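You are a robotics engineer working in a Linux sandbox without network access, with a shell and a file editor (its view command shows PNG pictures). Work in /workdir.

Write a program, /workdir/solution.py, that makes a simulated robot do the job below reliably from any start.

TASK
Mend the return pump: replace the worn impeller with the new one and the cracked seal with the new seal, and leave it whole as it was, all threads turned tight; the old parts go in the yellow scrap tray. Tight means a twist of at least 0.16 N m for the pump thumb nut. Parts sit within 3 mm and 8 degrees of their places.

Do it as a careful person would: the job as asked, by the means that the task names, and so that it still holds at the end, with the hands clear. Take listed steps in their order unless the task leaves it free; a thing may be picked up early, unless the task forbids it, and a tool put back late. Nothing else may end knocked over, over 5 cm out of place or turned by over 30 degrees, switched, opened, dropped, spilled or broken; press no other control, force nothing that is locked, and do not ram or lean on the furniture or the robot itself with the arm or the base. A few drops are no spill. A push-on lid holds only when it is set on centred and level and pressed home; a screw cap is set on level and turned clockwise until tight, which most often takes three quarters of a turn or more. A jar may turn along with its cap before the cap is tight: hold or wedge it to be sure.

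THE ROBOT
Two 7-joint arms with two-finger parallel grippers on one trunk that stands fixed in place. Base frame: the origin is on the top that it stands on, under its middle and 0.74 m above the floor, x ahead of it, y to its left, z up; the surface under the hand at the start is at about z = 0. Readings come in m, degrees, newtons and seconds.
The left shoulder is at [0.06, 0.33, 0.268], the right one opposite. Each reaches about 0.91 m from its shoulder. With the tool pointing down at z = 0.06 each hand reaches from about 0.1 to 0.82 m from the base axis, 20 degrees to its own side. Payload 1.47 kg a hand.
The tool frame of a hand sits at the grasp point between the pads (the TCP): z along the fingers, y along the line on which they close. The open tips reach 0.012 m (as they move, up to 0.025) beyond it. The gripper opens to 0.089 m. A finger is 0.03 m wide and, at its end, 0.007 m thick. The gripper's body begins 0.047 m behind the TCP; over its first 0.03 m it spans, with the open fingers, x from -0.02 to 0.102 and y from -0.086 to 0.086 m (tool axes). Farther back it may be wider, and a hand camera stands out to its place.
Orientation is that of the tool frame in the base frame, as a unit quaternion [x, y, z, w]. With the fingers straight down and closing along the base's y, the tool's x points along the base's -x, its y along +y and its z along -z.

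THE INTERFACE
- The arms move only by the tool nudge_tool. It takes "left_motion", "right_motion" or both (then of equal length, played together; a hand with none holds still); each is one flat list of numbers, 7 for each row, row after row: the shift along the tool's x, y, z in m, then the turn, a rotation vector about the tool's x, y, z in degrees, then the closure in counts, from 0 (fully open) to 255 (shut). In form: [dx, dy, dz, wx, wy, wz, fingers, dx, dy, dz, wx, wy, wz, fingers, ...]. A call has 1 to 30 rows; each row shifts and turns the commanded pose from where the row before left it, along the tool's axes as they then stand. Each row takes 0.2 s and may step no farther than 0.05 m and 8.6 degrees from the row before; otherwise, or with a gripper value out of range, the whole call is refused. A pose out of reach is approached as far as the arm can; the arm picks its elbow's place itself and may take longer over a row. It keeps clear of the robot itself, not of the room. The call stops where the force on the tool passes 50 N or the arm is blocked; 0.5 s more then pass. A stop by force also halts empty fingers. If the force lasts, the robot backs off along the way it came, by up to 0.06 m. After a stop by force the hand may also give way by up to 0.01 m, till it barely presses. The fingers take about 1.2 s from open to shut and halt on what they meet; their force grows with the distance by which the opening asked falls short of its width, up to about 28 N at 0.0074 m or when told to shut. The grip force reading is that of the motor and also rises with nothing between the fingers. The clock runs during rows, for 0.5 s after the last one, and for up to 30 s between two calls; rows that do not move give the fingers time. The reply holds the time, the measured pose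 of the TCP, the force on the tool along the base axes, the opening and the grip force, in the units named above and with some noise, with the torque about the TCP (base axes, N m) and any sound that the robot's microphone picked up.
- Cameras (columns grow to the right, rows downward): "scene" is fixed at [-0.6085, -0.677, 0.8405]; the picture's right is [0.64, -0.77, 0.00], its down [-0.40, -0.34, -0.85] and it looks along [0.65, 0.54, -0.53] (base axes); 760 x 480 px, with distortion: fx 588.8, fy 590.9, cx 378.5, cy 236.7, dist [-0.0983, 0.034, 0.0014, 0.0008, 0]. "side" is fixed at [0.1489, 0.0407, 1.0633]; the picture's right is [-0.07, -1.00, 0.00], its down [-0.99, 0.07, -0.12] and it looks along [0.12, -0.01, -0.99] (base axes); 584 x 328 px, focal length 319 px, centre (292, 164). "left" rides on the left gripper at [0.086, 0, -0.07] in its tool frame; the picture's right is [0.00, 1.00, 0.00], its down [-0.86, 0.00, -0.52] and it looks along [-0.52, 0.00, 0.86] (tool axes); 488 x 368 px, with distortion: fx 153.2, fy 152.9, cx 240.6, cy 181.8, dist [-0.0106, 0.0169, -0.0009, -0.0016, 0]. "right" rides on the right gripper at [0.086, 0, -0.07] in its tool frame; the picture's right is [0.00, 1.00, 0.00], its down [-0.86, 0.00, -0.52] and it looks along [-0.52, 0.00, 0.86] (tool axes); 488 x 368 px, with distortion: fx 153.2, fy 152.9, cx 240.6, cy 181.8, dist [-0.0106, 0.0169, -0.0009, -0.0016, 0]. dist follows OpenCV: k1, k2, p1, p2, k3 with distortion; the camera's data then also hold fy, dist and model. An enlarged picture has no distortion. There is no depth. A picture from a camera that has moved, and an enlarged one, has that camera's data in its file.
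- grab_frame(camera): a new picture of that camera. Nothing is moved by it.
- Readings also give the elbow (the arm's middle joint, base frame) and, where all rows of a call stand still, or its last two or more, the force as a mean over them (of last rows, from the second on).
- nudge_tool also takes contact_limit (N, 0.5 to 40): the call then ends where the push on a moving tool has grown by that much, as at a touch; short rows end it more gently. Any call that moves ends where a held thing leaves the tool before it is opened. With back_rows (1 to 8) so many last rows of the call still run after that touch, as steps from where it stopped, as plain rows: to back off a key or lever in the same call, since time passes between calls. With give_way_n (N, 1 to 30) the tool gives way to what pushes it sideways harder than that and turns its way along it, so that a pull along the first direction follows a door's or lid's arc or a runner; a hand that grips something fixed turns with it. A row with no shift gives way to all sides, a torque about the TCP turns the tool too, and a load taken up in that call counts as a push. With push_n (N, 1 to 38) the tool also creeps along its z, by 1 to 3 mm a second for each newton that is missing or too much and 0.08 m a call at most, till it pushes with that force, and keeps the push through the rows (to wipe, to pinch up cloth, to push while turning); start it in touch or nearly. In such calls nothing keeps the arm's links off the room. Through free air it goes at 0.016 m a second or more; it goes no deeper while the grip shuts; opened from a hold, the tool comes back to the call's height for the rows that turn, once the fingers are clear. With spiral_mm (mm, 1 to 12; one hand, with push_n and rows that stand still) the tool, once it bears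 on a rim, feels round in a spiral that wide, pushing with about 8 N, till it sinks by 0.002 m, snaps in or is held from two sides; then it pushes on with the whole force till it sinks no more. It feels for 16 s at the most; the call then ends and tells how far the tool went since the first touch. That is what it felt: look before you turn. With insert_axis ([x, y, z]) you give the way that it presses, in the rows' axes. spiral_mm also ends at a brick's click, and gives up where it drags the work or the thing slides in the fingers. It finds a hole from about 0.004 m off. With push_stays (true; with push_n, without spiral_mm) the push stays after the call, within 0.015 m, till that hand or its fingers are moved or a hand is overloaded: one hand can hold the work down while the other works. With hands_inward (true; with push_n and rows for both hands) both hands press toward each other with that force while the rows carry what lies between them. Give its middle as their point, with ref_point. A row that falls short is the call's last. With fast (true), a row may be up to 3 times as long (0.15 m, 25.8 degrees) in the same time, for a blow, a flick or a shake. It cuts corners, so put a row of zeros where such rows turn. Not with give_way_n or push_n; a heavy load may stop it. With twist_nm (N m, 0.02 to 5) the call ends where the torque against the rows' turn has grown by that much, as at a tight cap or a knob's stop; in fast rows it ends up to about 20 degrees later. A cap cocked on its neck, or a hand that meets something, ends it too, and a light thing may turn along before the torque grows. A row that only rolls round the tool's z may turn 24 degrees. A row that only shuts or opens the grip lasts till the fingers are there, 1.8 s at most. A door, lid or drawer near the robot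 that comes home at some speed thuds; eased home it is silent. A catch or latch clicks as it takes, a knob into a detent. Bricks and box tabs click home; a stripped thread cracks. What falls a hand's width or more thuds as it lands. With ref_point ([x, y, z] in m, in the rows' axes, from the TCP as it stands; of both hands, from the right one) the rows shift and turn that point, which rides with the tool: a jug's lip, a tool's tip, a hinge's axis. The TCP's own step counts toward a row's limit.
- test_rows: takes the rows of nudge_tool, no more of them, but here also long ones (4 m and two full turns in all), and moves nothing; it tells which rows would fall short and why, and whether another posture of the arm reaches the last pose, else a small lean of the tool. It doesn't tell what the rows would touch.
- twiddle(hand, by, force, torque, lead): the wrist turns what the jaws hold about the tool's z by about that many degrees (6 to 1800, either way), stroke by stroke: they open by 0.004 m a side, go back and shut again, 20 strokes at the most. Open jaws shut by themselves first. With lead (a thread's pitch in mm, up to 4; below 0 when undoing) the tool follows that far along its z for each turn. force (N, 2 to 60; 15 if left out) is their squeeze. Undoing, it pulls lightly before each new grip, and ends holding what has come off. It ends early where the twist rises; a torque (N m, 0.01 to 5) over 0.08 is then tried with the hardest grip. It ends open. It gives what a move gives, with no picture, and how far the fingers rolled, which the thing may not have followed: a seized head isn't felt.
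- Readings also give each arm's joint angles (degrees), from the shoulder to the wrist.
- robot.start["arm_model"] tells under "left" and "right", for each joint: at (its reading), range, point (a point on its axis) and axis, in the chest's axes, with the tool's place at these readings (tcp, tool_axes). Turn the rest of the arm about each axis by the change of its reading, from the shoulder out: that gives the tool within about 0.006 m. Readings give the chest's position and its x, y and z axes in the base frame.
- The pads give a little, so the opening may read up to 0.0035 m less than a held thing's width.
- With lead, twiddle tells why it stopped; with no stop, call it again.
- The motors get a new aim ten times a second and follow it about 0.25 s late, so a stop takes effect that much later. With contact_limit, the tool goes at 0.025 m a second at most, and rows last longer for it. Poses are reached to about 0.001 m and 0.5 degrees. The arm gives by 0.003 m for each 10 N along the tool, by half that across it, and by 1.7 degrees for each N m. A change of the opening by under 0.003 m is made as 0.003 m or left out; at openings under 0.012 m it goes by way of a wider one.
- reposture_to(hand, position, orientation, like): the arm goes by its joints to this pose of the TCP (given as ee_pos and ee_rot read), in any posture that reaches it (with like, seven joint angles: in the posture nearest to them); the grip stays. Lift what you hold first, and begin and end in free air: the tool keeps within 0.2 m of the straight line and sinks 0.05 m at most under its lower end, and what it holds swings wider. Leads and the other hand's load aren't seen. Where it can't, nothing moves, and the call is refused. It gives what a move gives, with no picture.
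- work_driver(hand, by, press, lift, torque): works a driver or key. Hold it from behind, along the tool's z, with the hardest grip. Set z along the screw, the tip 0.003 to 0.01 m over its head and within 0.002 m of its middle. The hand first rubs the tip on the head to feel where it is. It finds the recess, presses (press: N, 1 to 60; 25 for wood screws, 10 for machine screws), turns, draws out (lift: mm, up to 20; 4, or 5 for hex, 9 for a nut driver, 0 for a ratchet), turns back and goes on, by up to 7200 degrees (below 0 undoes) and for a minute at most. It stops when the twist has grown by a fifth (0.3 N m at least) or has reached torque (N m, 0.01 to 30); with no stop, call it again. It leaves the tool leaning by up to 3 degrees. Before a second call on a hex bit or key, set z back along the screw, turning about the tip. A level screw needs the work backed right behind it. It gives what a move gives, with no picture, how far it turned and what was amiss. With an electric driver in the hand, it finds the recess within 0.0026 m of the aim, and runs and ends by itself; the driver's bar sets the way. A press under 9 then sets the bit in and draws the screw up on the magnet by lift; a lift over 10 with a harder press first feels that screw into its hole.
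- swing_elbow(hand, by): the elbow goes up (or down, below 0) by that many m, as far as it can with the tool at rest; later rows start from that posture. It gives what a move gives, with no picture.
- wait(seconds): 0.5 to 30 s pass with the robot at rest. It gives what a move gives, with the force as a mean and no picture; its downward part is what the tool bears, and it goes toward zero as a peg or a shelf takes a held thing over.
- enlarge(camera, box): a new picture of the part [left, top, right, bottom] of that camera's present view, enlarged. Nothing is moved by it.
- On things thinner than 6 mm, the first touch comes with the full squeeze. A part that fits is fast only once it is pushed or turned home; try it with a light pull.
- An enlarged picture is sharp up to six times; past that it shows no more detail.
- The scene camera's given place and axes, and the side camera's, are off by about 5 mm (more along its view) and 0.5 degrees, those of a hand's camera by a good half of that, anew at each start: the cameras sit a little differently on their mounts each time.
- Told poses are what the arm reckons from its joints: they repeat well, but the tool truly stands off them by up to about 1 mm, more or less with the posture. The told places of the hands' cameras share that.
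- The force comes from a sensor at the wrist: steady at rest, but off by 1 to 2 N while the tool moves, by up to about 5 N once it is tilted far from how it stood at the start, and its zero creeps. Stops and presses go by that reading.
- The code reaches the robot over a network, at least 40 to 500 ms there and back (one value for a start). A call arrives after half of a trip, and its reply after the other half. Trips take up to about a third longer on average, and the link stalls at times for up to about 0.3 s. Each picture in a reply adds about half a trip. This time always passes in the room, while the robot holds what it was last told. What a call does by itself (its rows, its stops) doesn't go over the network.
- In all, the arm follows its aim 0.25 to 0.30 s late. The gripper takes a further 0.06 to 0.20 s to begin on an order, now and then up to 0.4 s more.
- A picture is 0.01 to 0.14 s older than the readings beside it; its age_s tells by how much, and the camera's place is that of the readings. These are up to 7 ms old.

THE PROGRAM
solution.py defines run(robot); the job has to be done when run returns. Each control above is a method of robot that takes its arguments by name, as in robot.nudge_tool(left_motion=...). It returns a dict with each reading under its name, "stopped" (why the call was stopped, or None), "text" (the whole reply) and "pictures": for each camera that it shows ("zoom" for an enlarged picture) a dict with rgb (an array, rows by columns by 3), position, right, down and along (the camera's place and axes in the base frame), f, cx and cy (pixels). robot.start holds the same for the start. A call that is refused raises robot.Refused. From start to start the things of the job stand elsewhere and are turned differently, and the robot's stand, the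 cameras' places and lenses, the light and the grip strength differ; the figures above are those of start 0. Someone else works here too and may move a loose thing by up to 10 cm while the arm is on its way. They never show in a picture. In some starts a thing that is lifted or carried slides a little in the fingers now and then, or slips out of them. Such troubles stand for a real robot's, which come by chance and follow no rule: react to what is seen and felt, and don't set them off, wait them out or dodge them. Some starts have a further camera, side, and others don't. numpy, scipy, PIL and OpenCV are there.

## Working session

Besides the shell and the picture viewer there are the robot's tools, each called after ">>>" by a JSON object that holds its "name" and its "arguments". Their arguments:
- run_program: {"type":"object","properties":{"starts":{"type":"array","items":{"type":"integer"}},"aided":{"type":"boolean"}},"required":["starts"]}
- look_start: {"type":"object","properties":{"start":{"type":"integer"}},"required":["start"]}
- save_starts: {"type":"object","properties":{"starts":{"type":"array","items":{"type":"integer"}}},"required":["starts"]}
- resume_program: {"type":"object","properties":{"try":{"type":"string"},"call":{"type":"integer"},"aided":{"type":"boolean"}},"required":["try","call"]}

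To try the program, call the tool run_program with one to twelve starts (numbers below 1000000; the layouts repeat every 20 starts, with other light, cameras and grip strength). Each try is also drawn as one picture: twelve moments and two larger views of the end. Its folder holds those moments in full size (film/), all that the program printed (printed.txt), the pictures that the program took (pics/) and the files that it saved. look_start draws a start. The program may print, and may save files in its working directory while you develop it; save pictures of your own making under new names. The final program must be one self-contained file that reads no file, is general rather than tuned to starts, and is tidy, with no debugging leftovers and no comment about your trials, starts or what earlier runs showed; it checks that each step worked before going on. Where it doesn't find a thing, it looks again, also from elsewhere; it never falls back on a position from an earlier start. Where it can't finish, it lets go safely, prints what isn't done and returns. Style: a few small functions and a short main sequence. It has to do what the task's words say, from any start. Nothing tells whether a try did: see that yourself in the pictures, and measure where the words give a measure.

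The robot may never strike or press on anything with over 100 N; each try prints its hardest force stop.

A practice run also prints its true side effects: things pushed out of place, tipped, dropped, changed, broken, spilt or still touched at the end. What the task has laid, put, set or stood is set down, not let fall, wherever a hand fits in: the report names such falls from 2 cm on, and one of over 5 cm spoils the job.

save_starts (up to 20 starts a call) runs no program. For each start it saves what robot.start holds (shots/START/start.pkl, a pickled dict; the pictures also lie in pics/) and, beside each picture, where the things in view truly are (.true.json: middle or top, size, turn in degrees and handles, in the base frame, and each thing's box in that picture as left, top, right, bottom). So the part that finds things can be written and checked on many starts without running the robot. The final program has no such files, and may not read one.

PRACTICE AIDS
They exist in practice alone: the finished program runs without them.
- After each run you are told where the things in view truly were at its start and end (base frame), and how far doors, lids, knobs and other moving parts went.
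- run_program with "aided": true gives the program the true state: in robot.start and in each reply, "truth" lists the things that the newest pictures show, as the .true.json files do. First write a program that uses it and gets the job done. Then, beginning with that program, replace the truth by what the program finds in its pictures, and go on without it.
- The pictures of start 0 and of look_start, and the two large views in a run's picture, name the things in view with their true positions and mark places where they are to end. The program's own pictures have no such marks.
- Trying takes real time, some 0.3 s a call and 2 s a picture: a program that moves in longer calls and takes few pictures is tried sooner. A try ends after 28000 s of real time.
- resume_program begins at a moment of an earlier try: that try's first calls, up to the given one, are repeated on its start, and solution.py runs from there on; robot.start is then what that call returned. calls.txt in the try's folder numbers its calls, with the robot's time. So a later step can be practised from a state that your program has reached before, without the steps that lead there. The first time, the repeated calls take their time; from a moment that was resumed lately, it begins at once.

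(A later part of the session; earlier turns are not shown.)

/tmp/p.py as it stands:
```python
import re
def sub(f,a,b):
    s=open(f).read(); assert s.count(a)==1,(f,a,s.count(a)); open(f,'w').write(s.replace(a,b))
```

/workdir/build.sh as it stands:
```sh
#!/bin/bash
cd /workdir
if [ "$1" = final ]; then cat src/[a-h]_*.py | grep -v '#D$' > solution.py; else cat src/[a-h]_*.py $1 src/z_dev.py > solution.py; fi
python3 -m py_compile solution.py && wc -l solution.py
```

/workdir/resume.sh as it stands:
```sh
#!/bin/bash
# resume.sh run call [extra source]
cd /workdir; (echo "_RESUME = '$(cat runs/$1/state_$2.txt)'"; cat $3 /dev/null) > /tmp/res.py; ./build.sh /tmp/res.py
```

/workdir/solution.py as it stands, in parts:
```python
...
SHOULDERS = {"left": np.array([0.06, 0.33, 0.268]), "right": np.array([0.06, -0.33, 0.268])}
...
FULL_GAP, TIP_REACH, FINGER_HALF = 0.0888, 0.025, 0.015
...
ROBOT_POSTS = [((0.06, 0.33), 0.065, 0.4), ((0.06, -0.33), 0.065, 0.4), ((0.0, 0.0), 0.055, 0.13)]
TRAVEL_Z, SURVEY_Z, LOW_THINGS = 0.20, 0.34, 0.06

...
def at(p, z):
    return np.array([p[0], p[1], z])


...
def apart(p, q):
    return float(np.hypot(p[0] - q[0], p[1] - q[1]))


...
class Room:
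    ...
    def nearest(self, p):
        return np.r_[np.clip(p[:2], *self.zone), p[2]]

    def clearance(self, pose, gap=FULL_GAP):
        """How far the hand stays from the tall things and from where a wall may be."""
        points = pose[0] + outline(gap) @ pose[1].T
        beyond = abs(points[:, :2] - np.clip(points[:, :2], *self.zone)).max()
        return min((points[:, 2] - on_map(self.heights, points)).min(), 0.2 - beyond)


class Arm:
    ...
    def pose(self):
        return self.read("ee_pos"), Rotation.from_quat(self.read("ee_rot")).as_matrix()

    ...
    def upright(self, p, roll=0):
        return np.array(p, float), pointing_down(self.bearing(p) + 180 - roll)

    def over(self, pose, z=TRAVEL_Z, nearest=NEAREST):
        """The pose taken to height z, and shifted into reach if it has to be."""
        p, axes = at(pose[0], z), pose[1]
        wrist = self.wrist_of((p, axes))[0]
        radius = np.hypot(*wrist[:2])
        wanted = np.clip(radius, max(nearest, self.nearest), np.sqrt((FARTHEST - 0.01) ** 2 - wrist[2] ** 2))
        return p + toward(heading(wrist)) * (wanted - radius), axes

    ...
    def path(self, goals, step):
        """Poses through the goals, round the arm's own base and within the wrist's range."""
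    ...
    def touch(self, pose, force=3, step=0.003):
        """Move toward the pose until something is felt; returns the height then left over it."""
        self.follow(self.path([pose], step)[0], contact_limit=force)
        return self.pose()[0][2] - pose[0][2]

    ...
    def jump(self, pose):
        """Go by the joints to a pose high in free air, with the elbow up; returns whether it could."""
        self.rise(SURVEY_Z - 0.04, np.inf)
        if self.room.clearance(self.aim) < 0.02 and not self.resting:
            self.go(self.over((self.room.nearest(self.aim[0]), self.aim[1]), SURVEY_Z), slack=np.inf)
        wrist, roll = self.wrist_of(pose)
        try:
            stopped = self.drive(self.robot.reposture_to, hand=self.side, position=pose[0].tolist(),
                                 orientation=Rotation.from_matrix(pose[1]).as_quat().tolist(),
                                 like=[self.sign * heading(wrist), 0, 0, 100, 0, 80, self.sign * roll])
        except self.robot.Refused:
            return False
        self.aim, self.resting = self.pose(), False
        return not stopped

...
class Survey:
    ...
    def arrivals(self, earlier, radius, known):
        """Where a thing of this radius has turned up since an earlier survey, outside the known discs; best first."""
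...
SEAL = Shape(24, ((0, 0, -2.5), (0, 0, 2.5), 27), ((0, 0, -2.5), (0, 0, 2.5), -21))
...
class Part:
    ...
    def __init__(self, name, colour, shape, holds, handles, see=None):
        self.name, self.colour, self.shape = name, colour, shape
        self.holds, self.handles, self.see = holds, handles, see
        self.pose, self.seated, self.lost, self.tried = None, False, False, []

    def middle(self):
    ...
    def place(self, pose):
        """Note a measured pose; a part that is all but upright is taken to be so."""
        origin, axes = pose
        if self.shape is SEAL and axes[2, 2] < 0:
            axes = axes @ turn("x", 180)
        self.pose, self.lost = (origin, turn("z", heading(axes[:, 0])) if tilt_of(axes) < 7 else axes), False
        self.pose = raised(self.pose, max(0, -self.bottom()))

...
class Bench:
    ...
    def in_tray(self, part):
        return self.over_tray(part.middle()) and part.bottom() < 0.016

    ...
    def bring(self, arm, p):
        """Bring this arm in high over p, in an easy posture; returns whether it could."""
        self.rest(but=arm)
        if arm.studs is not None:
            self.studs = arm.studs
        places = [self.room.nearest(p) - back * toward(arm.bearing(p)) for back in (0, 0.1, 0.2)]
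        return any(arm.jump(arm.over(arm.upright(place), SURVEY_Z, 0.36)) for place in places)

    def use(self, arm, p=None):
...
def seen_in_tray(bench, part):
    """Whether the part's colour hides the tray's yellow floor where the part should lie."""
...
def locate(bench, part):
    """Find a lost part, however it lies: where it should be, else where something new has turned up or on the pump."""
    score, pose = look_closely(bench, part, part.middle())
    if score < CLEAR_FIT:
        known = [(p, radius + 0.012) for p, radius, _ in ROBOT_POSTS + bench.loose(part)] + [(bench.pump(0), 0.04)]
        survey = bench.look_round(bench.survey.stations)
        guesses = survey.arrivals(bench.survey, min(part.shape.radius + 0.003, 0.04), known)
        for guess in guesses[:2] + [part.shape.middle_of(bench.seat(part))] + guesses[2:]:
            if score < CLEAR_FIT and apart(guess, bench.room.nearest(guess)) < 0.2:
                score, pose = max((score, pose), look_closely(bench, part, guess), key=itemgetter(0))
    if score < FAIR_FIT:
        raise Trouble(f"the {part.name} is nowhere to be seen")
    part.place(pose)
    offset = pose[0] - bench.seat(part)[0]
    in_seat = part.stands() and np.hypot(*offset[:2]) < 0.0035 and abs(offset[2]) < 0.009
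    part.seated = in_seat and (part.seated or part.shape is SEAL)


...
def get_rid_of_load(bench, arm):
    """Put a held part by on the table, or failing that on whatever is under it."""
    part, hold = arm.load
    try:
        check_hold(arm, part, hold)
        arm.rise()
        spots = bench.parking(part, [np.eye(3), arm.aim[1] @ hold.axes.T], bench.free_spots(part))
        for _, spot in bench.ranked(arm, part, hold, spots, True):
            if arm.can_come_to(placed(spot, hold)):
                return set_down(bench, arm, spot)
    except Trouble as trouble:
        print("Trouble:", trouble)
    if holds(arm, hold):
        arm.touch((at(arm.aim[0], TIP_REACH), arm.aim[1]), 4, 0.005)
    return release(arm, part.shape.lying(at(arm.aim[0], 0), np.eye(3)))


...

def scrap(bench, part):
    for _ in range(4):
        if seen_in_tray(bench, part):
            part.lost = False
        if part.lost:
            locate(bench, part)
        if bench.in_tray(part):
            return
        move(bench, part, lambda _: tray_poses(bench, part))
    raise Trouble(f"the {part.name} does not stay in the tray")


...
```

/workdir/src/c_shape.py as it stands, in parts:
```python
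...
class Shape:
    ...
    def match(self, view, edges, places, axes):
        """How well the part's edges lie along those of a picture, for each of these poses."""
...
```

View /workdir/runs/049_start225/film.png

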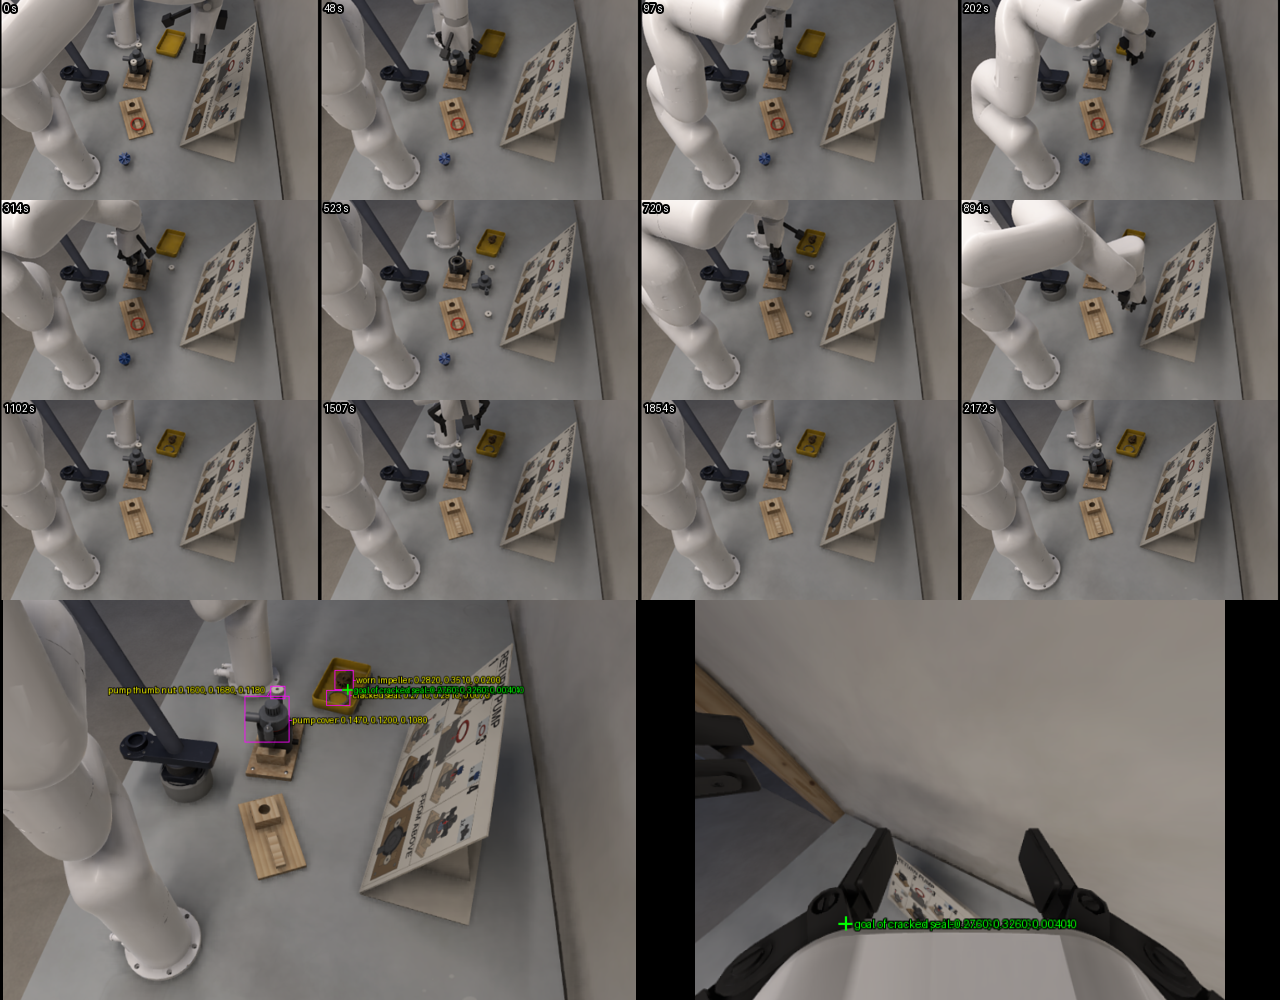

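```bash
cd /workdir; grep -a "FORCED DROP thumb" runs/049_*/log.txt | sed 's/runs.049_start//;s/.log.txt:# FORCED DROP//'; echo "== 202"; n=$(grep -a -n "stopped in row 1 (right" runs/049_start202/log.txt | head -1 | cut -d: -f1); sed -n "$((n-8)),\$p" runs/049_start202/log.txt | grep -a "^# fit\|TROUBLE\|T pump thumb\|leant\|^# plan" | cut -c1-200 | head -60; echo "== 234"; n=$(grep -a -n "FORCED DROP cracked" runs/049_start234/log.txt | head -1 | cut -d: -f1); sed -n "$n,\$p" runs/049_start234/log.txt | grep -a "^# \|T cracked\|T svc" | cut -c1-220 | head -30
```

```text
200 thumb nut [ 0.282 -0.16   0.11 ]
202 thumb nut [0.226 0.047 0.078]
202 thumb nut [ 0.266 -0.008  0.2  ]
225 thumb nut [0.22  0.018 0.168]
229 thumb nut [0.176 0.197 0.2  ]
233 thumb nut [0.595 0.051 0.184]
234 thumb nut [0.191 0.003 0.2  ]
== 202
   T pump thumb nut [0.278, 0.048, 0.024] -148.0 90
   T pump thumb nut [0.278, 0.048, 0.058] -148.0 90
   T pump thumb nut [0.11, 0.018, 0.118] -80.0 0
   T pump thumb nut [0.299, -0.001, 0.034] -145.0 160
   T pump thumb nut [0.109, 0.12, 0.015] -159.0 133
# TROUBLE the right arm did not get through: stopped in row 1 (right hand): the held thing left the tool; the commanded pose is now the measured one
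   T pump thumb nut [0.038, 0.175, 0.012] 100.0 90
   T pump thumb nut [0.11, 0.018, 0.118] -80.0 0
# fit thumb nut guess [0.28  0.004 0.008] 3 score 0.01 [ 0.255 -0.022  0.014] 8
# fit thumb nut guess [ 0.111 -0.078  0.118] 3 score 0.10 [ 0.087 -0.065  0.15 ] 127
# fit thumb nut guess [ 0.026 -0.528  0.008] 3 score 0.01 [ 0.046 -0.505  0.01 ] 35
# fit thumb nut guess [ 0.034 -0.5    0.035] 3 score 0.01 [ 0.018 -0.516  0.051] 13
# fit thumb nut guess [0.21  0.356 0.008] 3 score 0.20 [0.184 0.372 0.013] 117
# fit thumb nut guess [0.184 0.372 0.013] 3 score 0.15 [0.176 0.366 0.023] 120
# TROUBLE the thumb nut is nowhere to be seen
# fit thumb nut guess [0.28  0.004 0.008] 3 score 0.01 [ 0.255 -0.004  0.023] 24
# fit thumb nut guess [ 0.111 -0.078  0.118] 3 score 0.09 [ 0.081 -0.098  0.124] 27
# fit thumb nut guess [ 0.034 -0.56   0.008] 3 score 0.01 [ 0.049 -0.534  0.008] 10
# fit thumb nut guess [ 0.038 -0.508  0.035] 3 score 0.01 [ 0.028 -0.516  0.027] 7
# fit thumb nut guess [ 0.022 -0.524  0.008] 3 score 0.01 [ 0.036 -0.517  0.01 ] 35
# fit thumb nut guess [-0.054 -0.392  0.02 ] 3 score 0.06 [-0.026 -0.376  0.046] 53
# TROUBLE the thumb nut is nowhere to be seen
# fit thumb nut guess [0.28  0.004 0.008] 3 score 0.01 [ 0.271 -0.006  0.031] 40
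# fit thumb nut guess [ 0.111 -0.078  0.118] 3 score 0.08 [ 0.09  -0.07   0.144] 54
# fit thumb nut guess [ 0.034 -0.56   0.008] 3 score 0.01 [ 0.046 -0.563  0.009] 16
# fit thumb nut guess [ 0.038 -0.512  0.035] 3 score 0.01 [ 0.014 -0.508  0.021] 23
# TROUBLE the thumb nut is nowhere to be seen
# fit thumb nut guess [0.28  0.004 0.008] 3 score 0.01 [ 0.262 -0.019  0.015] 11
# fit thumb nut guess [ 0.111 -0.078  0.118] 3 score 0.09 [ 0.089 -0.07   0.145] 49
# fit thumb nut guess [0.21  0.36  0.008] 3 score 0.19 [0.182 0.364 0.028] 117
1208 rep r t 2003.8 [0.1755, 0.2761, 0.3393] F [3.4, -0.1, 4.2] gap 0.0888 0.2 q [76, 34, 5, 52, -2, 95, 1]  ['the left upper arm leant on something, up to 5 N']
1209 nud r t 2004.7 [0.1753, 0.2762, 0.3386] F [3.9, -0.7, 3.1] gap 0.0888 0.2 q [76, 34, 5, 52, -2, 95, 1]  ['the left upper arm leant on something, up to 5 N']
1213 rep r t 2006.8 [0.4947, -0.1273, 0.8499] F [0.2, 0.3, 1.2] gap 0.0888 0.1 q [38, -2, -12, 46, -1, 66, 1]  ['the left upper arm leant on something, up to 5 N']
# fit thumb nut guess [0.182 0.364 0.028] 3 score 0.16 [0.172 0.367 0.022] 123
# fit thumb nut guess [ 0.026 -0.532  0.008] 3 score 0.01 [ 0.04  -0.519  0.009] 21
# fit thumb nut guess [ 0.034 -0.504  0.035] 3 score 0.01 [ 0.045 -0.502  0.02 ] 42
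# fit thumb nut guess [-0.054 -0.396  0.02 ] 3 score 0.05 [-0.023 -0.375  0.051] 53
# TROUBLE the thumb nut is nowhere to be seen
# fit thumb nut guess [0.28  0.004 0.008] 3 score 0.01 [ 0.255 -0.021  0.023] 11
# fit thumb nut guess [ 0.111 -0.078  0.118] 3 score 0.08 [ 0.088 -0.07   0.145] 54
# fit thumb nut guess [ 0.034 -0.56   0.008] 3 score 0.01 [ 0.048 -0.534  0.008] 15
# fit thumb nut guess [0.21  0.36  0.008] 3 score 0.20 [0.182 0.367 0.023] 118
# fit thumb nut guess [0.182 0.367 0.023] 3 score 0.15 [0.173 0.367 0.023] 122
# fit thumb nut guess [ 0.038 -0.512  0.035] 3 score 0.01 [ 0.027 -0.504  0.026] 16
# TROUBLE the thumb nut is nowhere to be seen
# fit thumb nut guess [0.28  0.004 0.008] 3 score 0.01 [ 0.261 -0.014  0.009] 29
# fit thumb nut guess [ 0.111 -0.078  0.118] 3 score 0.09 [ 0.089 -0.07   0.145] 55
# fit thumb nut guess [ 0.038 -0.52   0.035] 3 score 0.01 [ 0.022 -0.512  0.018] 13
# fit thumb nut guess [ 0.038 -0.56   0.008] 3 score 0.01 [ 0.062 -0.552  0.011] 31
# fit thumb nut guess [-0.058 -0.404  0.008] 3 score 0.01 [-0.062 -0.429  0.009] 26
# TROUBLE the thumb nut is nowhere to be seen
# fit thumb nut guess [0.28  0.004 0.008] 3 score 0.01 [ 0.265 -0.021  0.013] 37
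# fit thumb nut guess [0.062 0.164 0.035] 2 score 0.42 [0.037 0.175 0.013] 89
# plan thumb nut left 0.57 tests 17 [([0.034, 0.167, 0.036], -132, 33, 89, 0.17), ([0.242, -0.003, 0.027], 21, 30, 29, 1.06)]
   T pump thumb nut [0.037, 0.174, 0.024] 101.0 90
   T pump thumb nut [0.037, 0.175, 0.06] 101.0 90
   T pump thumb nut [0.008, 0.153, 0.115] 101.0 90
   T pump thumb nut [0.11, 0.018, 0.118] -80.0 0
   T pump thumb nut [0.007, 0.154, 0.176] 101.0 90
   T pump thumb nut [0.242, 0.016, 0.184] 48.0 30
== 234
# FORCED DROP cracked seal [0.171 0.232 0.2  ]
   T cracked seal [0.171, 0.222, 0.023] -164.0 55
# TROUBLE dropped
# STEP scrap the cracked seal after call 402
# tray (array([0.19170474, 0.30818192, 0.03      ]), 81.86989784240723)
# in tray cracked seal 0.0
# fit cracked seal guess [0.186 0.283 0.002] 3 score 0.01 [0.166 0.265 0.007] 6
# fit cracked seal guess [0.17  0.22  0.008] 3 score 0.68 [0.171 0.223 0.023] 125
# plan cracked seal right 0.0 tests 2 [([0.187, 0.231, 0.063], 93, 15, 55, 0.07), ([0.191, 0.28, 0.07], 83, 6, 57, 0.08)]
   T cracked seal [0.173, 0.235, 0.026] 171.0 76
   T svc scrap [0.196, 0.321, 0.004] -99.0 None
   T cracked seal [0.171, 0.234, 0.03] 166.0 82
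   T cracked seal [0.171, 0.233, 0.065] 166.0 82
# low way cracked seal True True 0.115 [143 143 143 144 144 145 146 146]
   T cracked seal [0.171, 0.234, 0.065] 166.0 82
   T cracked seal [0.184, 0.281, 0.05] 178.0 86
   T cracked seal [0.184, 0.282, 0.03] 177.0 87
# set down 0.0049
   T cracked seal [0.185, 0.281, 0.031] 174.0 90
# tray (array([0.19595377, 0.32089487, 0.03      ]), 80.34010696411133)
# in tray cracked seal 0.15
# STEP fit the new seal after call 486
# plan new seal left 0 tests 2 [([0.251, -0.251, 0.044], -24, 7, 0, 1.07), ([0.18, 0.057, 0.104], 57, 7, 0, 1.55)]
# sight new seal 0.03 [ 2.1  1.4 -0.1]
# sight new seal 0.03 [-0.2 -0.  -0.7]
# low way new seal True True 0.076 [107 107 107 107 107 108 108 108 108 109 109 109 109 109 109 109 109 109 109 168 168 168 168 168 168]
# seal touch 0.0016
# seal press -0.001
# sight new seal 0.008 [ 0.8  1.1 -1.8]
# STEP fit the new impeller after call 515
```

```bash
cd /workdir; echo "== 200"; n=$(grep -a -n "FORCED DROP cracked" runs/049_start200/log.txt | head -1 | cut -d: -f1); sed -n "$n,\$p" runs/049_start200/log.txt | grep -a "^# \|T cracked\|T svc" | cut -c1-200 | head -12; echo "== 222"; n=$(grep -a -n "STEP scrap the cracked" runs/049_start222/log.txt | head -1 | cut -d: -f1); sed -n "$n,\$p" runs/049_start222/log.txt | grep -a -v " test \| pic " | cut -c1-170 | head -32
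```

```text
== 200
# FORCED DROP cracked seal [0.197 0.127 0.107]
   T cracked seal [0.219, 0.129, 0.025] -120.0 49
# TROUBLE dropped
# STEP scrap the cracked seal after call 334
# tray (array([0.18763443, 0.19330209, 0.03      ]), -53.97262954711914)
# in tray cracked seal 0.03
# fit cracked seal guess [0.204 0.173 0.002] 3 score 0.37 [0.218 0.131 0.023] 114
# fit cracked seal guess [0.218 0.131 0.023] 3 score 0.66 [0.219 0.129 0.025] 49
# STEP fit the new seal after call 363
# plan new seal left 0 tests 2 [([0.272, -0.333, 0.044], -56, 7, 0, 1.07), ([0.234, -0.03, 0.104], 30, 7, 0, 1.55)]
# sight new seal 0.03 [ 6.8  2.1 -0.6]
# sight new seal 0.03 [ 0.1  0.2 -0.3]
== 222
# STEP scrap the cracked seal after call 247
248 rep r t 438.1 [0.2134, 0.2678, 0.3397] F [0.2, 0.1, 0.0] gap 0.0884 0.0 q [75, 34, 2, 52, -1, 94, 1]  
249 nud r t 439.1 [0.2134, 0.2678, 0.3397] F [0.3, 0.1, 0.2] gap 0.0884 0.0 q [75, 34, 2, 52, -1, 94, 1]  
251 nud r t 440.5 [0.214, 0.2689, 0.3408] F [0.1, -0.1, 0.3] gap 0.0884 0.0 q [75, 34, 2, 51, -1, 95, 0]  
# tray (array([0.21592679, 0.27689496, 0.03      ]), -86.8201675415039)
# in tray cracked seal 0.0
253 rep r t 443.4 [0.1201, 0.0249, 0.3397] F [0.3, 0.1, 0.0] gap 0.0884 0.2 q [77, -23, 2, 121, 1, 82, -1]  
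# plan cracked seal right 0 tests 2 [([0.09, -0.042, 0.104], -30, 7, 0, 1.71), ([0.205, 0.252, 0.04], 29, 5, 12, 0.3)]
256 nud r t 446.1 [0.1201, 0.0248, 0.3404] F [0.1, 0.0, 0.0] gap 0.0185 0.1 q [77, -23, 2, 121, 1, 82, -1]  
257 nud r t 448.2 [0.085, -0.0453, 0.1999] F [0.1, -0.1, 0.3] gap 0.0185 0.1 q [87, -40, 2, 157, -6, 60, -28]  
258 nud r t 450.8 [0.085, -0.0452, 0.1537] F [0.0, 0.0, 0.2] gap 0.0185 0.0 q [86, -35, 3, 162, -6, 50, -27] {'contact_limit': 6} 
259 nud r t 452.9 [0.0885, -0.0437, 0.1235] F [0.2, 0.1, 0.1] gap 0.0185 0.0 q [85, -30, 3, 165, -7, 43, -27] {'contact_limit': 4} 
260 nud r t 453.9 [0.0885, -0.0434, 0.1225] F [0.2, 0.1, 0.2] gap 0.0185 0.1 q [85, -30, 3, 165, -7, 42, -28]  
261 nud r t 455.1 [0.0885, -0.0431, 0.1222] F [0.1, 0.4, 0.5] gap 0.0185 0.0 q [85, -30, 3, 165, -7, 42, -27]  
262 nud r t 457.6 [0.0902, -0.0418, 0.105] F [0.2, -0.1, 0.7] gap 0.0185 0.2 q [84, -27, 3, 166, -7, 38, -27] {'contact_limit': 4} ["stopped in row 8 (right hand): the fo
263 nud r t 458.7 [0.0903, -0.0416, 0.105] F [0.6, -3.5, 8.0] gap 0.0188 0.5 q [84, -27, 3, 166, -7, 38, -27]  
264 nud r t 460.3 [0.0906, -0.0409, 0.1053] F [2.1, -2.5, 7.0] gap 0.0119 17.0 q [84, -27, 3, 166, -8, 37, -26]  
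265 nud r t 461.8 [0.0909, -0.0424, 0.1118] F [0.0, -0.2, -0.2] gap 0.0116 15.6 q [84, -28, 3, 166, -7, 39, -27]  
266 nud r t 463.2 [0.0793, -0.0486, 0.1122] F [0.0, 0.1, -0.2] gap 0.0116 15.7 q [86, -30, 4, 167, -6, 40, -26]  
267 nud r t 464.7 [0.0794, -0.0476, 0.1088] F [0.2, 0.0, 0.0] gap 0.0116 15.6 q [86, -29, 4, 167, -6, 39, -26] {'contact_limit': 3} ["stopped in row 3 (right hand): the f
268 nud r t 466.0 [0.0794, -0.0476, 0.1088] F [0.0, 0.0, 0.0] gap 0.0175 0.0 q [86, -29, 4, 167, -6, 39, -26]  
269 nud r t 467.4 [0.0786, -0.0485, 0.1077] F [0.2, -0.6, 1.7] gap 0.0175 0.0 q [86, -29, 5, 167, -6, 39, -26] {'contact_limit': 3} ["stopped in row 3 (right hand): the f
270 nud r t 468.8 [0.0786, -0.0485, 0.1075] F [-0.1, 0.1, 0.1] gap 0.0 22.7 q [86, -29, 4, 167, -6, 39, -26]  
# TROUBLE the cracked seal is not in the fingers
271 nud r t 470.4 [0.0787, -0.0485, 0.1079] F [-0.2, 0.0, 0.9] gap 0.0079 0.0 q [86, -30, 4, 167, -6, 39, -26]  
272 nud r t 472.2 [0.0736, -0.0518, 0.1571] F [0.1, 0.0, -0.2] gap 0.0079 0.0 q [87, -38, 4, 163, -4, 51, -27]  
273 nud r t 473.7 [0.0741, -0.0514, 0.2001] F [0.3, 0.2, -0.1] gap 0.0079 0.0 q [87, -38, 0, 154, 0, 63, -32]  
# STEP scrap the cracked seal after call 273
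274 nud r t 475.6 [0.0738, -0.0515, 0.3] F [0.0, -0.1, 0.1] gap 0.0079 0.1 q [88, -40, -1, 139, 0, 80, -32]  
275 rep r t 478.4 [0.2135, 0.2683, 0.3395] F [-0.1, 0.1, 0.1] gap 0.0079 0.1 q [76, 34, -1, 52, 0, 94, 0]  
276 nud r t 480.6 [0.2133, 0.2683, 0.3399] F [0.2, 0.1, 0.3] gap 0.0884 0.1 q [76, 34, -1, 52, 0, 94, 0]  
278 nud r t 482.0 [0.2133, 0.2684, 0.3396] F [0.2, 0.1, 0.0] gap 0.0884 0.0 q [76, 34, -1, 52, 1, 95, 0]  
```

```bash
cd /workdir; sed -n '/^class Survey/,$p' src/c_*.py | sed -n '/def arrivals/,/^    def \|^class \|^def /p' | head -50; sed -n '/^def peaks/,/^$/p' src/c_*.py; cat > /tmp/near.py <<'E'
import re,sys,numpy as np
for f in sys.argv[1:]:
    best=[];minx=[]
    for l in open(f,errors='ignore'):
        m=re.match(r'(\d+) rep ([lr]) t [\d.]+ (\[.*?\])',l)
        if m:
            p=np.array(eval(m[3])); o=np.array([0.06,0.33 if m[2]=='r' else -0.33])
            if p[2]<0.4: best.append(round(float(np.hypot(*(p[:2]-o))),3)); minx.append(float(p[0]))
    print(f[5:17],sorted(set(best))[:3],'minx',min(minx))
E
python3 /tmp/near.py runs/048_*/log.txt runs/049_*/log.txt
```

```text
    def arrivals(self, earlier, radius, known):
        """Where a thing of this radius has turned up since an earlier survey, outside the known discs; best first."""
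        fresh = {view: view.new_edges(min(earlier.views, key=lambda v: np.linalg.norm(v.place - view.place)))
                 for view in self.views}
        levels, unknown = np.array([0.008, 0.02, 0.035]), ~self.near(known)
        score = np.array([mean_over(self.merged(fresh.get, z) ** 2 * unknown, 0, radius, MAP_STEP) for z in levels])
        return peaks(score.max(axis=0), MAP + levels[score.argmax(axis=0)][..., None] * UP, 0.02, radius + 0.02, 7)


# ---------------------------------------------------------------- parts in any pose

class Shape:
def peaks(score, points, least, spacing, most=8):
    """The best places of a score map, best first."""
    found, score = [], score.copy()
    while len(found) < most and score.max() > least:
        found.append(points[np.unravel_index(score.argmax(), score.shape)])
        score[np.linalg.norm(points - found[-1], axis=-1) < spacing] = -np.inf
    return found

048_start220 [0.186, 0.188, 0.252] minx 0.185
048_start221 [0.252, 0.3, 0.301] minx 0.1989
048_start222 [0.165, 0.166, 0.252] minx 0.1094
048_start224 [0.16, 0.161, 0.165] minx 0.1582
048_start225 [0.232, 0.233, 0.237] minx 0.1598
048_start227 [0.217, 0.252, 0.299] minx 0.1996
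048_start228 [0.252, 0.253, 0.266] minx 0.1593
048_start229 [0.176, 0.252, 0.253] minx 0.1592
048_start233 [0.252, 0.488, 0.492] minx 0.1989
048_start234 [0.135, 0.136, 0.137] minx 0.1574
048_start235 [0.215, 0.216, 0.218] minx 0.1993
048_start238 [0.157, 0.158, 0.252] minx 0.1591
049_start200 [0.182, 0.186, 0.187] minx 0.1298
049_start202 [0.127, 0.128, 0.13] minx -0.2673
049_start208 [0.21, 0.222, 0.252] minx 0.1584
049_start213 [0.252, 0.488, 0.504] minx 0.1992
049_start217 [0.155, 0.156, 0.157] minx 0.1585
049_start222 [0.163, 0.165, 0.166] minx 0.1016
049_start225 [0.216, 0.217, 0.218] minx -0.2133
049_start228 [0.252, 0.267, 0.269] minx 0.1592
049_start229 [0.178, 0.186, 0.192] minx 0.1454
049_start233 [0.252, 0.253, 0.487] minx 0.1994
049_start234 [0.135, 0.136, 0.137] minx 0.0823
049_start238 [0.157, 0.158, 0.201] minx 0.057
```

```bash
cd /workdir; cat > /tmp/e3.py <<'E'
import sys; sys.path.insert(0,'/tmp')
from p import sub
a,b,d,e,f=('src/'+n+'.py' for n in ('a_base','b_arm','d_bench','e_find','f_steps'))
sub(a,'TRAVEL_Z, SURVEY_Z, LOW_THINGS = 0.20, 0.34, 0.06','TRAVEL_Z, SURVEY_Z, LOW_THINGS, FRONT_X = 0.20, 0.34, 0.06, 0.05')
sub(b,'''        return np.r_[np.clip(p[:2], *self.zone), p[2]]
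''','''        """The nearest place that is in the zone and in front of the robot."""
        return np.r_[np.clip([max(p[0], FRONT_X), p[1]], *self.zone), p[2]]
''')
sub(b,'''        if self.room.clearance(self.aim) < 0.02 and not self.resting:''','''        if (self.room.clearance(self.aim) < 0.02 or self.aim[0][0] < FRONT_X / 2) and not self.resting:''')
sub(d,'''        return any(arm.jump(arm.over(arm.upright(place), SURVEY_Z, 0.36)) for place in places)
''','''        poses = [arm.over(arm.upright(place), SURVEY_Z, 0.36) for place in places]
        return any(arm.jump(pose) for pose in poses
                   if pose[0][0] > FRONT_X / 2 and all(apart(pose[0], post) > 0.15 for post in SHOULDERS.values()))
''')
sub(d,'''        self.pose, self.seated, self.lost, self.tried = None, False, False, []
''','''        self.pose, self.seated, self.lost, self.fallen = None, False, False, False
        self.tried, self.searched = [], []
''')
sub(d,'''        origin, axes = pose
        if self.shape is SEAL and''','''        (origin, axes), self.searched = pose, []
        if self.shape is SEAL and''')
sub(e,'''        guesses = survey.arrivals(bench.survey, min(part.shape.radius + 0.003, 0.04), known)
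''','''        known += [(p, 0.025) for p in part.searched]
        guesses = survey.arrivals(bench.survey, min(part.shape.radius + 0.003, 0.04), known)
        part.searched = part.searched + guesses if guesses and len(part.searched) < 20 else []
''')
sub(f,'''        arm.touch((at(arm.aim[0], TIP_REACH), arm.aim[1]), 4, 0.005)
''','''        arm.touch((at(arm.aim[0], TIP_REACH), arm.aim[1]), 4, 0.005)
    part.fallen = True
''')
sub(f,'''def scrap(bench, part):
    for _ in range(4):
        if seen_in_tray(bench, part):
            part.lost = False
        if part.lost:
            locate(bench, part)
        if bench.in_tray(part):
            return
''','''def scrap(bench, part):
    """Lay an old part in the tray; one that has fallen in is taken up and laid down properly."""
    for _ in range(4):
        if seen_in_tray(bench, part) and not part.fallen:
            part.lost = False
        if part.lost:
            locate(bench, part)
        if bench.in_tray(part) and not part.fallen:
            return
        part.fallen = False
''')
E
python3 /tmp/e3.py; ./build.sh final; awk 'length>120' solution.py; for s in 200 202 225; do echo $s; grep -a "# STEP" runs/049_start$s/log.txt | sed 's/# STEP //;s/ after call//' | tr '\n' ';' | cut -c1-900; echo; done
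cat > /tmp/h200.py <<'E'

_steps = steps
def steps(bench):
    bench.old_seal.fallen = True
    return _steps(bench)[:7]
E
./resume.sh 049_start200 334 /tmp/h200.py
```

```text
1596 solution.py
200
find the pump and the spares 0;undo the first nut 50;undo the first nut 123;undo the second nut 168;take the cover off 241;scrap the worn impeller 265;scrap the cracked seal 299;scrap the cracked seal 334;fit the new seal 363;fit the new seal 385;fit the new seal 465;fit the new seal 497;fit the new impeller 594;fit the cover 619;screw the first nut on 643;screw the second nut on 716;tighten the first nut 807;tighten the second nut 826;tighten the first nut 842;tighten the second nut 859;

202
find the pump and the spares 0;undo the first nut 51;undo the second nut 127;take the cover off 202;scrap the worn impeller 224;scrap the cracked seal 256;fit the new seal 294;fit the new seal 315;fit the new impeller 424;fit the cover 449;fit the cover 472;screw the first nut on 518;screw the first nut on 543;screw the second nut on 630;screw the second nut on 653;screw the second nut on 746;screw the second nut on 878;screw the second nut on 1002;screw the second nut on 1118;screw the second nut on 1287;screw the second nut on 1419;screw the second nut on 1530;tighten the first nut 1751;tighten the second nut 1768;tighten the first nut 1785;tighten the second nut 1803;

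225
find the pump and the spares 0;undo the first nut 53;undo the second nut 127;take the cover off 205;take the cover off 226;scrap the worn impeller 250;scrap the cracked seal 286;fit the new seal 325;fit the new impeller 356;fit the cover 384;screw the first nut on 407;screw the second nut on 479;screw the second nut on 501;screw the second nut on 621;screw the second nut on 707;screw the second nut on 786;screw the second nut on 865;screw the second nut on 943;screw the second nut on 1022;screw the second nut on 1100;screw the second nut on 1184;screw the second nut on 1266;screw the second nut on 1344;screw the second nut on 1427;

1691 solution.py
```

>>> {"name": "resume_program", "arguments": {"try": "049_start200", "call": 334, "aided": true}}

```text
start 200: the program ran to its end; ended at 671 s after 118 calls; force stops 0; side effects: none; picture: runs/050_start200/film.png
truly, at the start (base frame, m): new seal middle [0.273, -0.354, 0.02], turned -78.0 degrees; new impeller middle [0.27, -0.054, 0.026], turned -58.0 degrees; pump cover middle [0.197, -0.03, 0.108], turned -90.0 degrees; pump thumb nut middle [0.21, 0.018, 0.118], turned -90.0 degrees; pump thumb nut middle [0.21, -0.078, 0.118], turned -90.0 degrees; svc scrap top [0.188, 0.192, 0.004], turned -54.0 degrees; pump leaflet middle [0.561, 0.042, 0.133], turned -99.0 degrees; spares board middle [0.264, -0.315, 0.016], turned -78.0 degrees
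truly, at the end (base frame, m): new seal middle [0.21, -0.029, 0.081], turned -144.0 degrees; new impeller middle [0.27, -0.054, 0.026], turned -58.0 degrees; pump cover middle [0.346, 0.071, 0.025], turned -165.0 degrees; pump thumb nut middle [0.354, -0.05, 0.009], turned -136.0 degrees; pump thumb nut middle [0.138, -0.22, 0.009], turned -116.0 degrees; worn impeller middle [0.164, 0.225, 0.03], turned -135.0 degrees; cracked seal middle [0.215, 0.151, 0.007], turned -97.0 degrees; svc scrap top [0.188, 0.19, 0.004], turned -54.0 degrees
Trouble: the left arm did not get through: stopped in row 4 (left hand): the held thing left the tool; the commanded pose is now the measured one
The pump is mended.
```

```bash
cd /workdir; ./resume.sh 049_start202 746
```

```text
1686 solution.py
```

>>> {"name": "resume_program", "arguments": {"try": "049_start202", "call": 746, "aided": true}}

```text
start 202: the program ran to its end; ended at 1904 s after 410 calls; force stops 0; side effects: none; picture: runs/051_start202/film.png
truly, at the start (base frame, m): new seal middle [0.204, -0.356, 0.02], turned -111.0 degrees; new impeller middle [0.12, -0.129, 0.026], turned 124.0 degrees; pump cover middle [0.097, -0.03, 0.108], turned -90.0 degrees; pump thumb nut middle [0.11, 0.018, 0.118], turned -90.0 degrees; pump thumb nut middle [0.11, -0.078, 0.118], turned -90.0 degrees; svc scrap top [0.214, 0.275, 0.004], turned -87.0 degrees; pump leaflet middle [0.452, -0.098, 0.133], turned -96.0 degrees; spares board middle [0.218, -0.319, 0.016], turned -111.0 degrees
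truly, at the end (base frame, m): new seal middle [0.111, -0.03, 0.081], turned 79.0 degrees; new impeller middle [0.11, -0.03, 0.07], turned 154.0 degrees; pump cover middle [0.098, -0.03, 0.108], turned -90.0 degrees; pump thumb nut middle [0.11, 0.018, 0.118], turned -95.0 degrees; pump thumb nut middle [0.11, -0.078, 0.118], turned 63.0 degrees; worn impeller middle [0.211, 0.317, 0.03], turned -120.0 degrees; svc scrap top [0.214, 0.275, 0.004], turned -87.0 degrees
Trouble: the left arm did not get through: stopped in row 21 (left hand): the held thing left the tool; the commanded pose is now the measured one
Trouble: the thumb nut is not in the fingers
Trouble: the thumb nut does not go home
Trouble: the left arm did not get through: stopped in row 3 (left hand): the held thing left the tool; the commanded pose is now the measured one
The pump is mended.
```

```bash
cd /workdir; grep -a "^# fit\|TROUBLE\|leant\|^# plan\|^# home\|^# low" runs/051_start202/log.txt | cut -c1-170 | head -40; ./resume.sh 049_start225 501
```

```text
# fit thumb nut guess [0.28  0.004 0.008] 3 score 0.01 [ 0.267 -0.008  0.012] 14
# fit thumb nut guess [0.062 0.16  0.035] 2 score 0.43 [0.038 0.175 0.013] 90
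# plan thumb nut left 0.57 tests 17 [([0.034, 0.168, 0.036], -130, 33, 90, 0.18), ([0.242, -0.003, 0.027], 21, 30, 30, 1.05)]
# low way thumb nut False False 0.051 [143 143 143 143 146 158 158 158 158 149 149 146 116 116 116 117 117 117 117 121 121 121 118 115 114 114 113 113 112 111 117 117 117
# fit thumb nut guess [0.242 0.016 0.011] 3 score 0.72 [0.242 0.008 0.009] 3
# plan thumb nut left 0 tests 2 [([0.241, 0.008, 0.031], 2, 0, 0, 0.04), ([0.111, -0.078, 0.14], 7, 0, 0, 1.9)]
# low way thumb nut True True 0.067 [111 111 111 111 111 111 111 111 111 111 111 111 110 178 184 184 184 184 184]
# TROUBLE the left arm did not get through: stopped in row 21 (left hand): the held thing left the tool; the commanded pose is now the measured one
# fit thumb nut guess [ 0.137 -0.059  0.008] 3 score 0.11 [ 0.137 -0.076  0.034] 91
# fit thumb nut guess [ 0.278 -0.22   0.008] 3 score 0.78 [ 0.272 -0.232  0.009] 4
# plan thumb nut left 0 tests 2 [([0.271, -0.232, 0.031], 112, 0, 0, 0.91), ([0.109, -0.078, 0.14], 7, 0, 0, 1.72)]
# low way thumb nut True False -0.113 [111 111 111 111 111 111 111 111 111 111 111 111 111 111 111 111 111 111 111 111 111 111 111 111 111 111 111 111 110 110 110 116 171
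# home thumb nut 0.0042
# home after spiral 0.0038
# TROUBLE the thumb nut does not go home
# fit thumb nut guess [ 0.109 -0.078  0.008] 3 score 0.13 [ 0.096 -0.081  0.031] 72
# fit thumb nut guess [ 0.318 -0.168  0.008] 3 score 0.72 [ 0.317 -0.166  0.008] 1
# plan thumb nut left 0 tests 2 [([0.317, -0.166, 0.031], 118, 0, 0, 11.39), ([0.109, -0.078, 0.14], 7, 0, 0, 1.72)]
# low way thumb nut True False -0.113 [111 111 111 111 111 111 111 111 111 111 111 111 111 111 111 111 111 111 111 111 111 111 111 111 111 111 111 110 110 110 110 123 171
# home thumb nut 0.0007
# plan thumb nut right 0 tests 2 [([0.11, 0.018, 0.14], -8, 0, 0, 1.89), ([0.11, 0.018, 0.14], -8, 0, 0, 1.89)]
# plan thumb nut left 0 tests 2 [([0.111, -0.078, 0.14], 7, 0, 0, 1.9), ([0.111, -0.078, 0.14], 7, 0, 0, 1.9)]
# plan thumb nut left 0 tests 2 [([0.11, 0.018, 0.14], 9, 0, 0, 1.72), ([0.11, 0.018, 0.14], 9, 0, 0, 1.72)]
# plan thumb nut right 0 tests 2 [([0.109, -0.078, 0.14], -11, 0, 0, 1.93), ([0.109, -0.078, 0.14], -11, 0, 0, 1.93)]
1686 solution.py
```

>>> {"name": "resume_program", "arguments": {"try": "049_start225", "call": 501, "aided": true}}

```text
start 225: the program ran to its end; ended at 3375 s after 1428 calls; force stops 0; side effects: none; picture: runs/052_start225/film.png
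truly, at the start (base frame, m): new seal middle [0.211, -0.133, 0.02], turned -64.0 degrees; new impeller middle [0.199, -0.278, 0.026], turned 124.0 degrees; pump cover middle [0.147, 0.12, 0.108], turned -90.0 degrees; pump thumb nut middle [0.16, 0.168, 0.118], turned -90.0 degrees; pump thumb nut middle [0.16, 0.072, 0.118], turned -90.0 degrees; svc scrap top [0.276, 0.325, 0.004], turned -101.0 degrees; pump leaflet middle [0.499, -0.001, 0.133], turned -100.0 degrees; spares board middle [0.193, -0.097, 0.016], turned -64.0 degrees; yellow scrap tray middle [0.276, 0.325, 0.015], turned -101.0 degrees
truly, at the end (base frame, m): new seal middle [0.16, 0.121, 0.081], turned 24.0 degrees; new impeller middle [0.16, 0.119, 0.07], turned 34.0 degrees; pump cover middle [0.147, 0.12, 0.108], turned -90.0 degrees; pump thumb nut middle [0.16, 0.168, 0.118], turned -69.0 degrees; pump thumb nut middle [-0.104, -0.186, 0.012], turned 41.0 degrees; worn impeller middle [0.282, 0.351, 0.02], turned -102.0 degrees; cracked seal middle [0.271, 0.291, 0.007], turned -135.0 degrees; svc scrap top [0.276, 0.326, 0.004], turned -101.0 degrees
Trouble: the thumb nut is nowhere to be seen
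Trouble: the thumb nut is nowhere to be seen
Trouble: the thumb nut is nowhere to be seen
Trouble: the thumb nut is nowhere to be seen
Trouble: the thumb nut is nowhere to be seen
Trouble: the thumb nut is nowhere to be seen
Trouble: the thumb nut is nowhere to be seen
Trouble: the thumb nut is nowhere to be seen
Trouble: the thumb nut is nowhere to be seen
Trouble: the thumb nut is nowhere to be seen
Trouble: the thumb nut is nowhere to be seen
Trouble: the thumb nut is nowhere to be seen
Not done: screw the second nut on, tighten the first nut, tighten the second nut
```

```bash
cd /workdir; grep -a -c "leant\|blocked" runs/05[012]_*/log.txt; ./build.sh final; awk 'length>120' solution.py; grep -n "note(\|#D\|open(\|checkpoint\|truth" solution.py; python3 -m pyflakes solution.py 2>/dev/null; rm -rf old/src_053; cp -r src old/src_053; md5sum solution.py
```

```text
runs/050_start200/log.txt:0
runs/051_start202/log.txt:0
runs/052_start225/log.txt:0
1596 solution.py
d97b0e2a19fab18cdd12941a8c526610  solution.py
```

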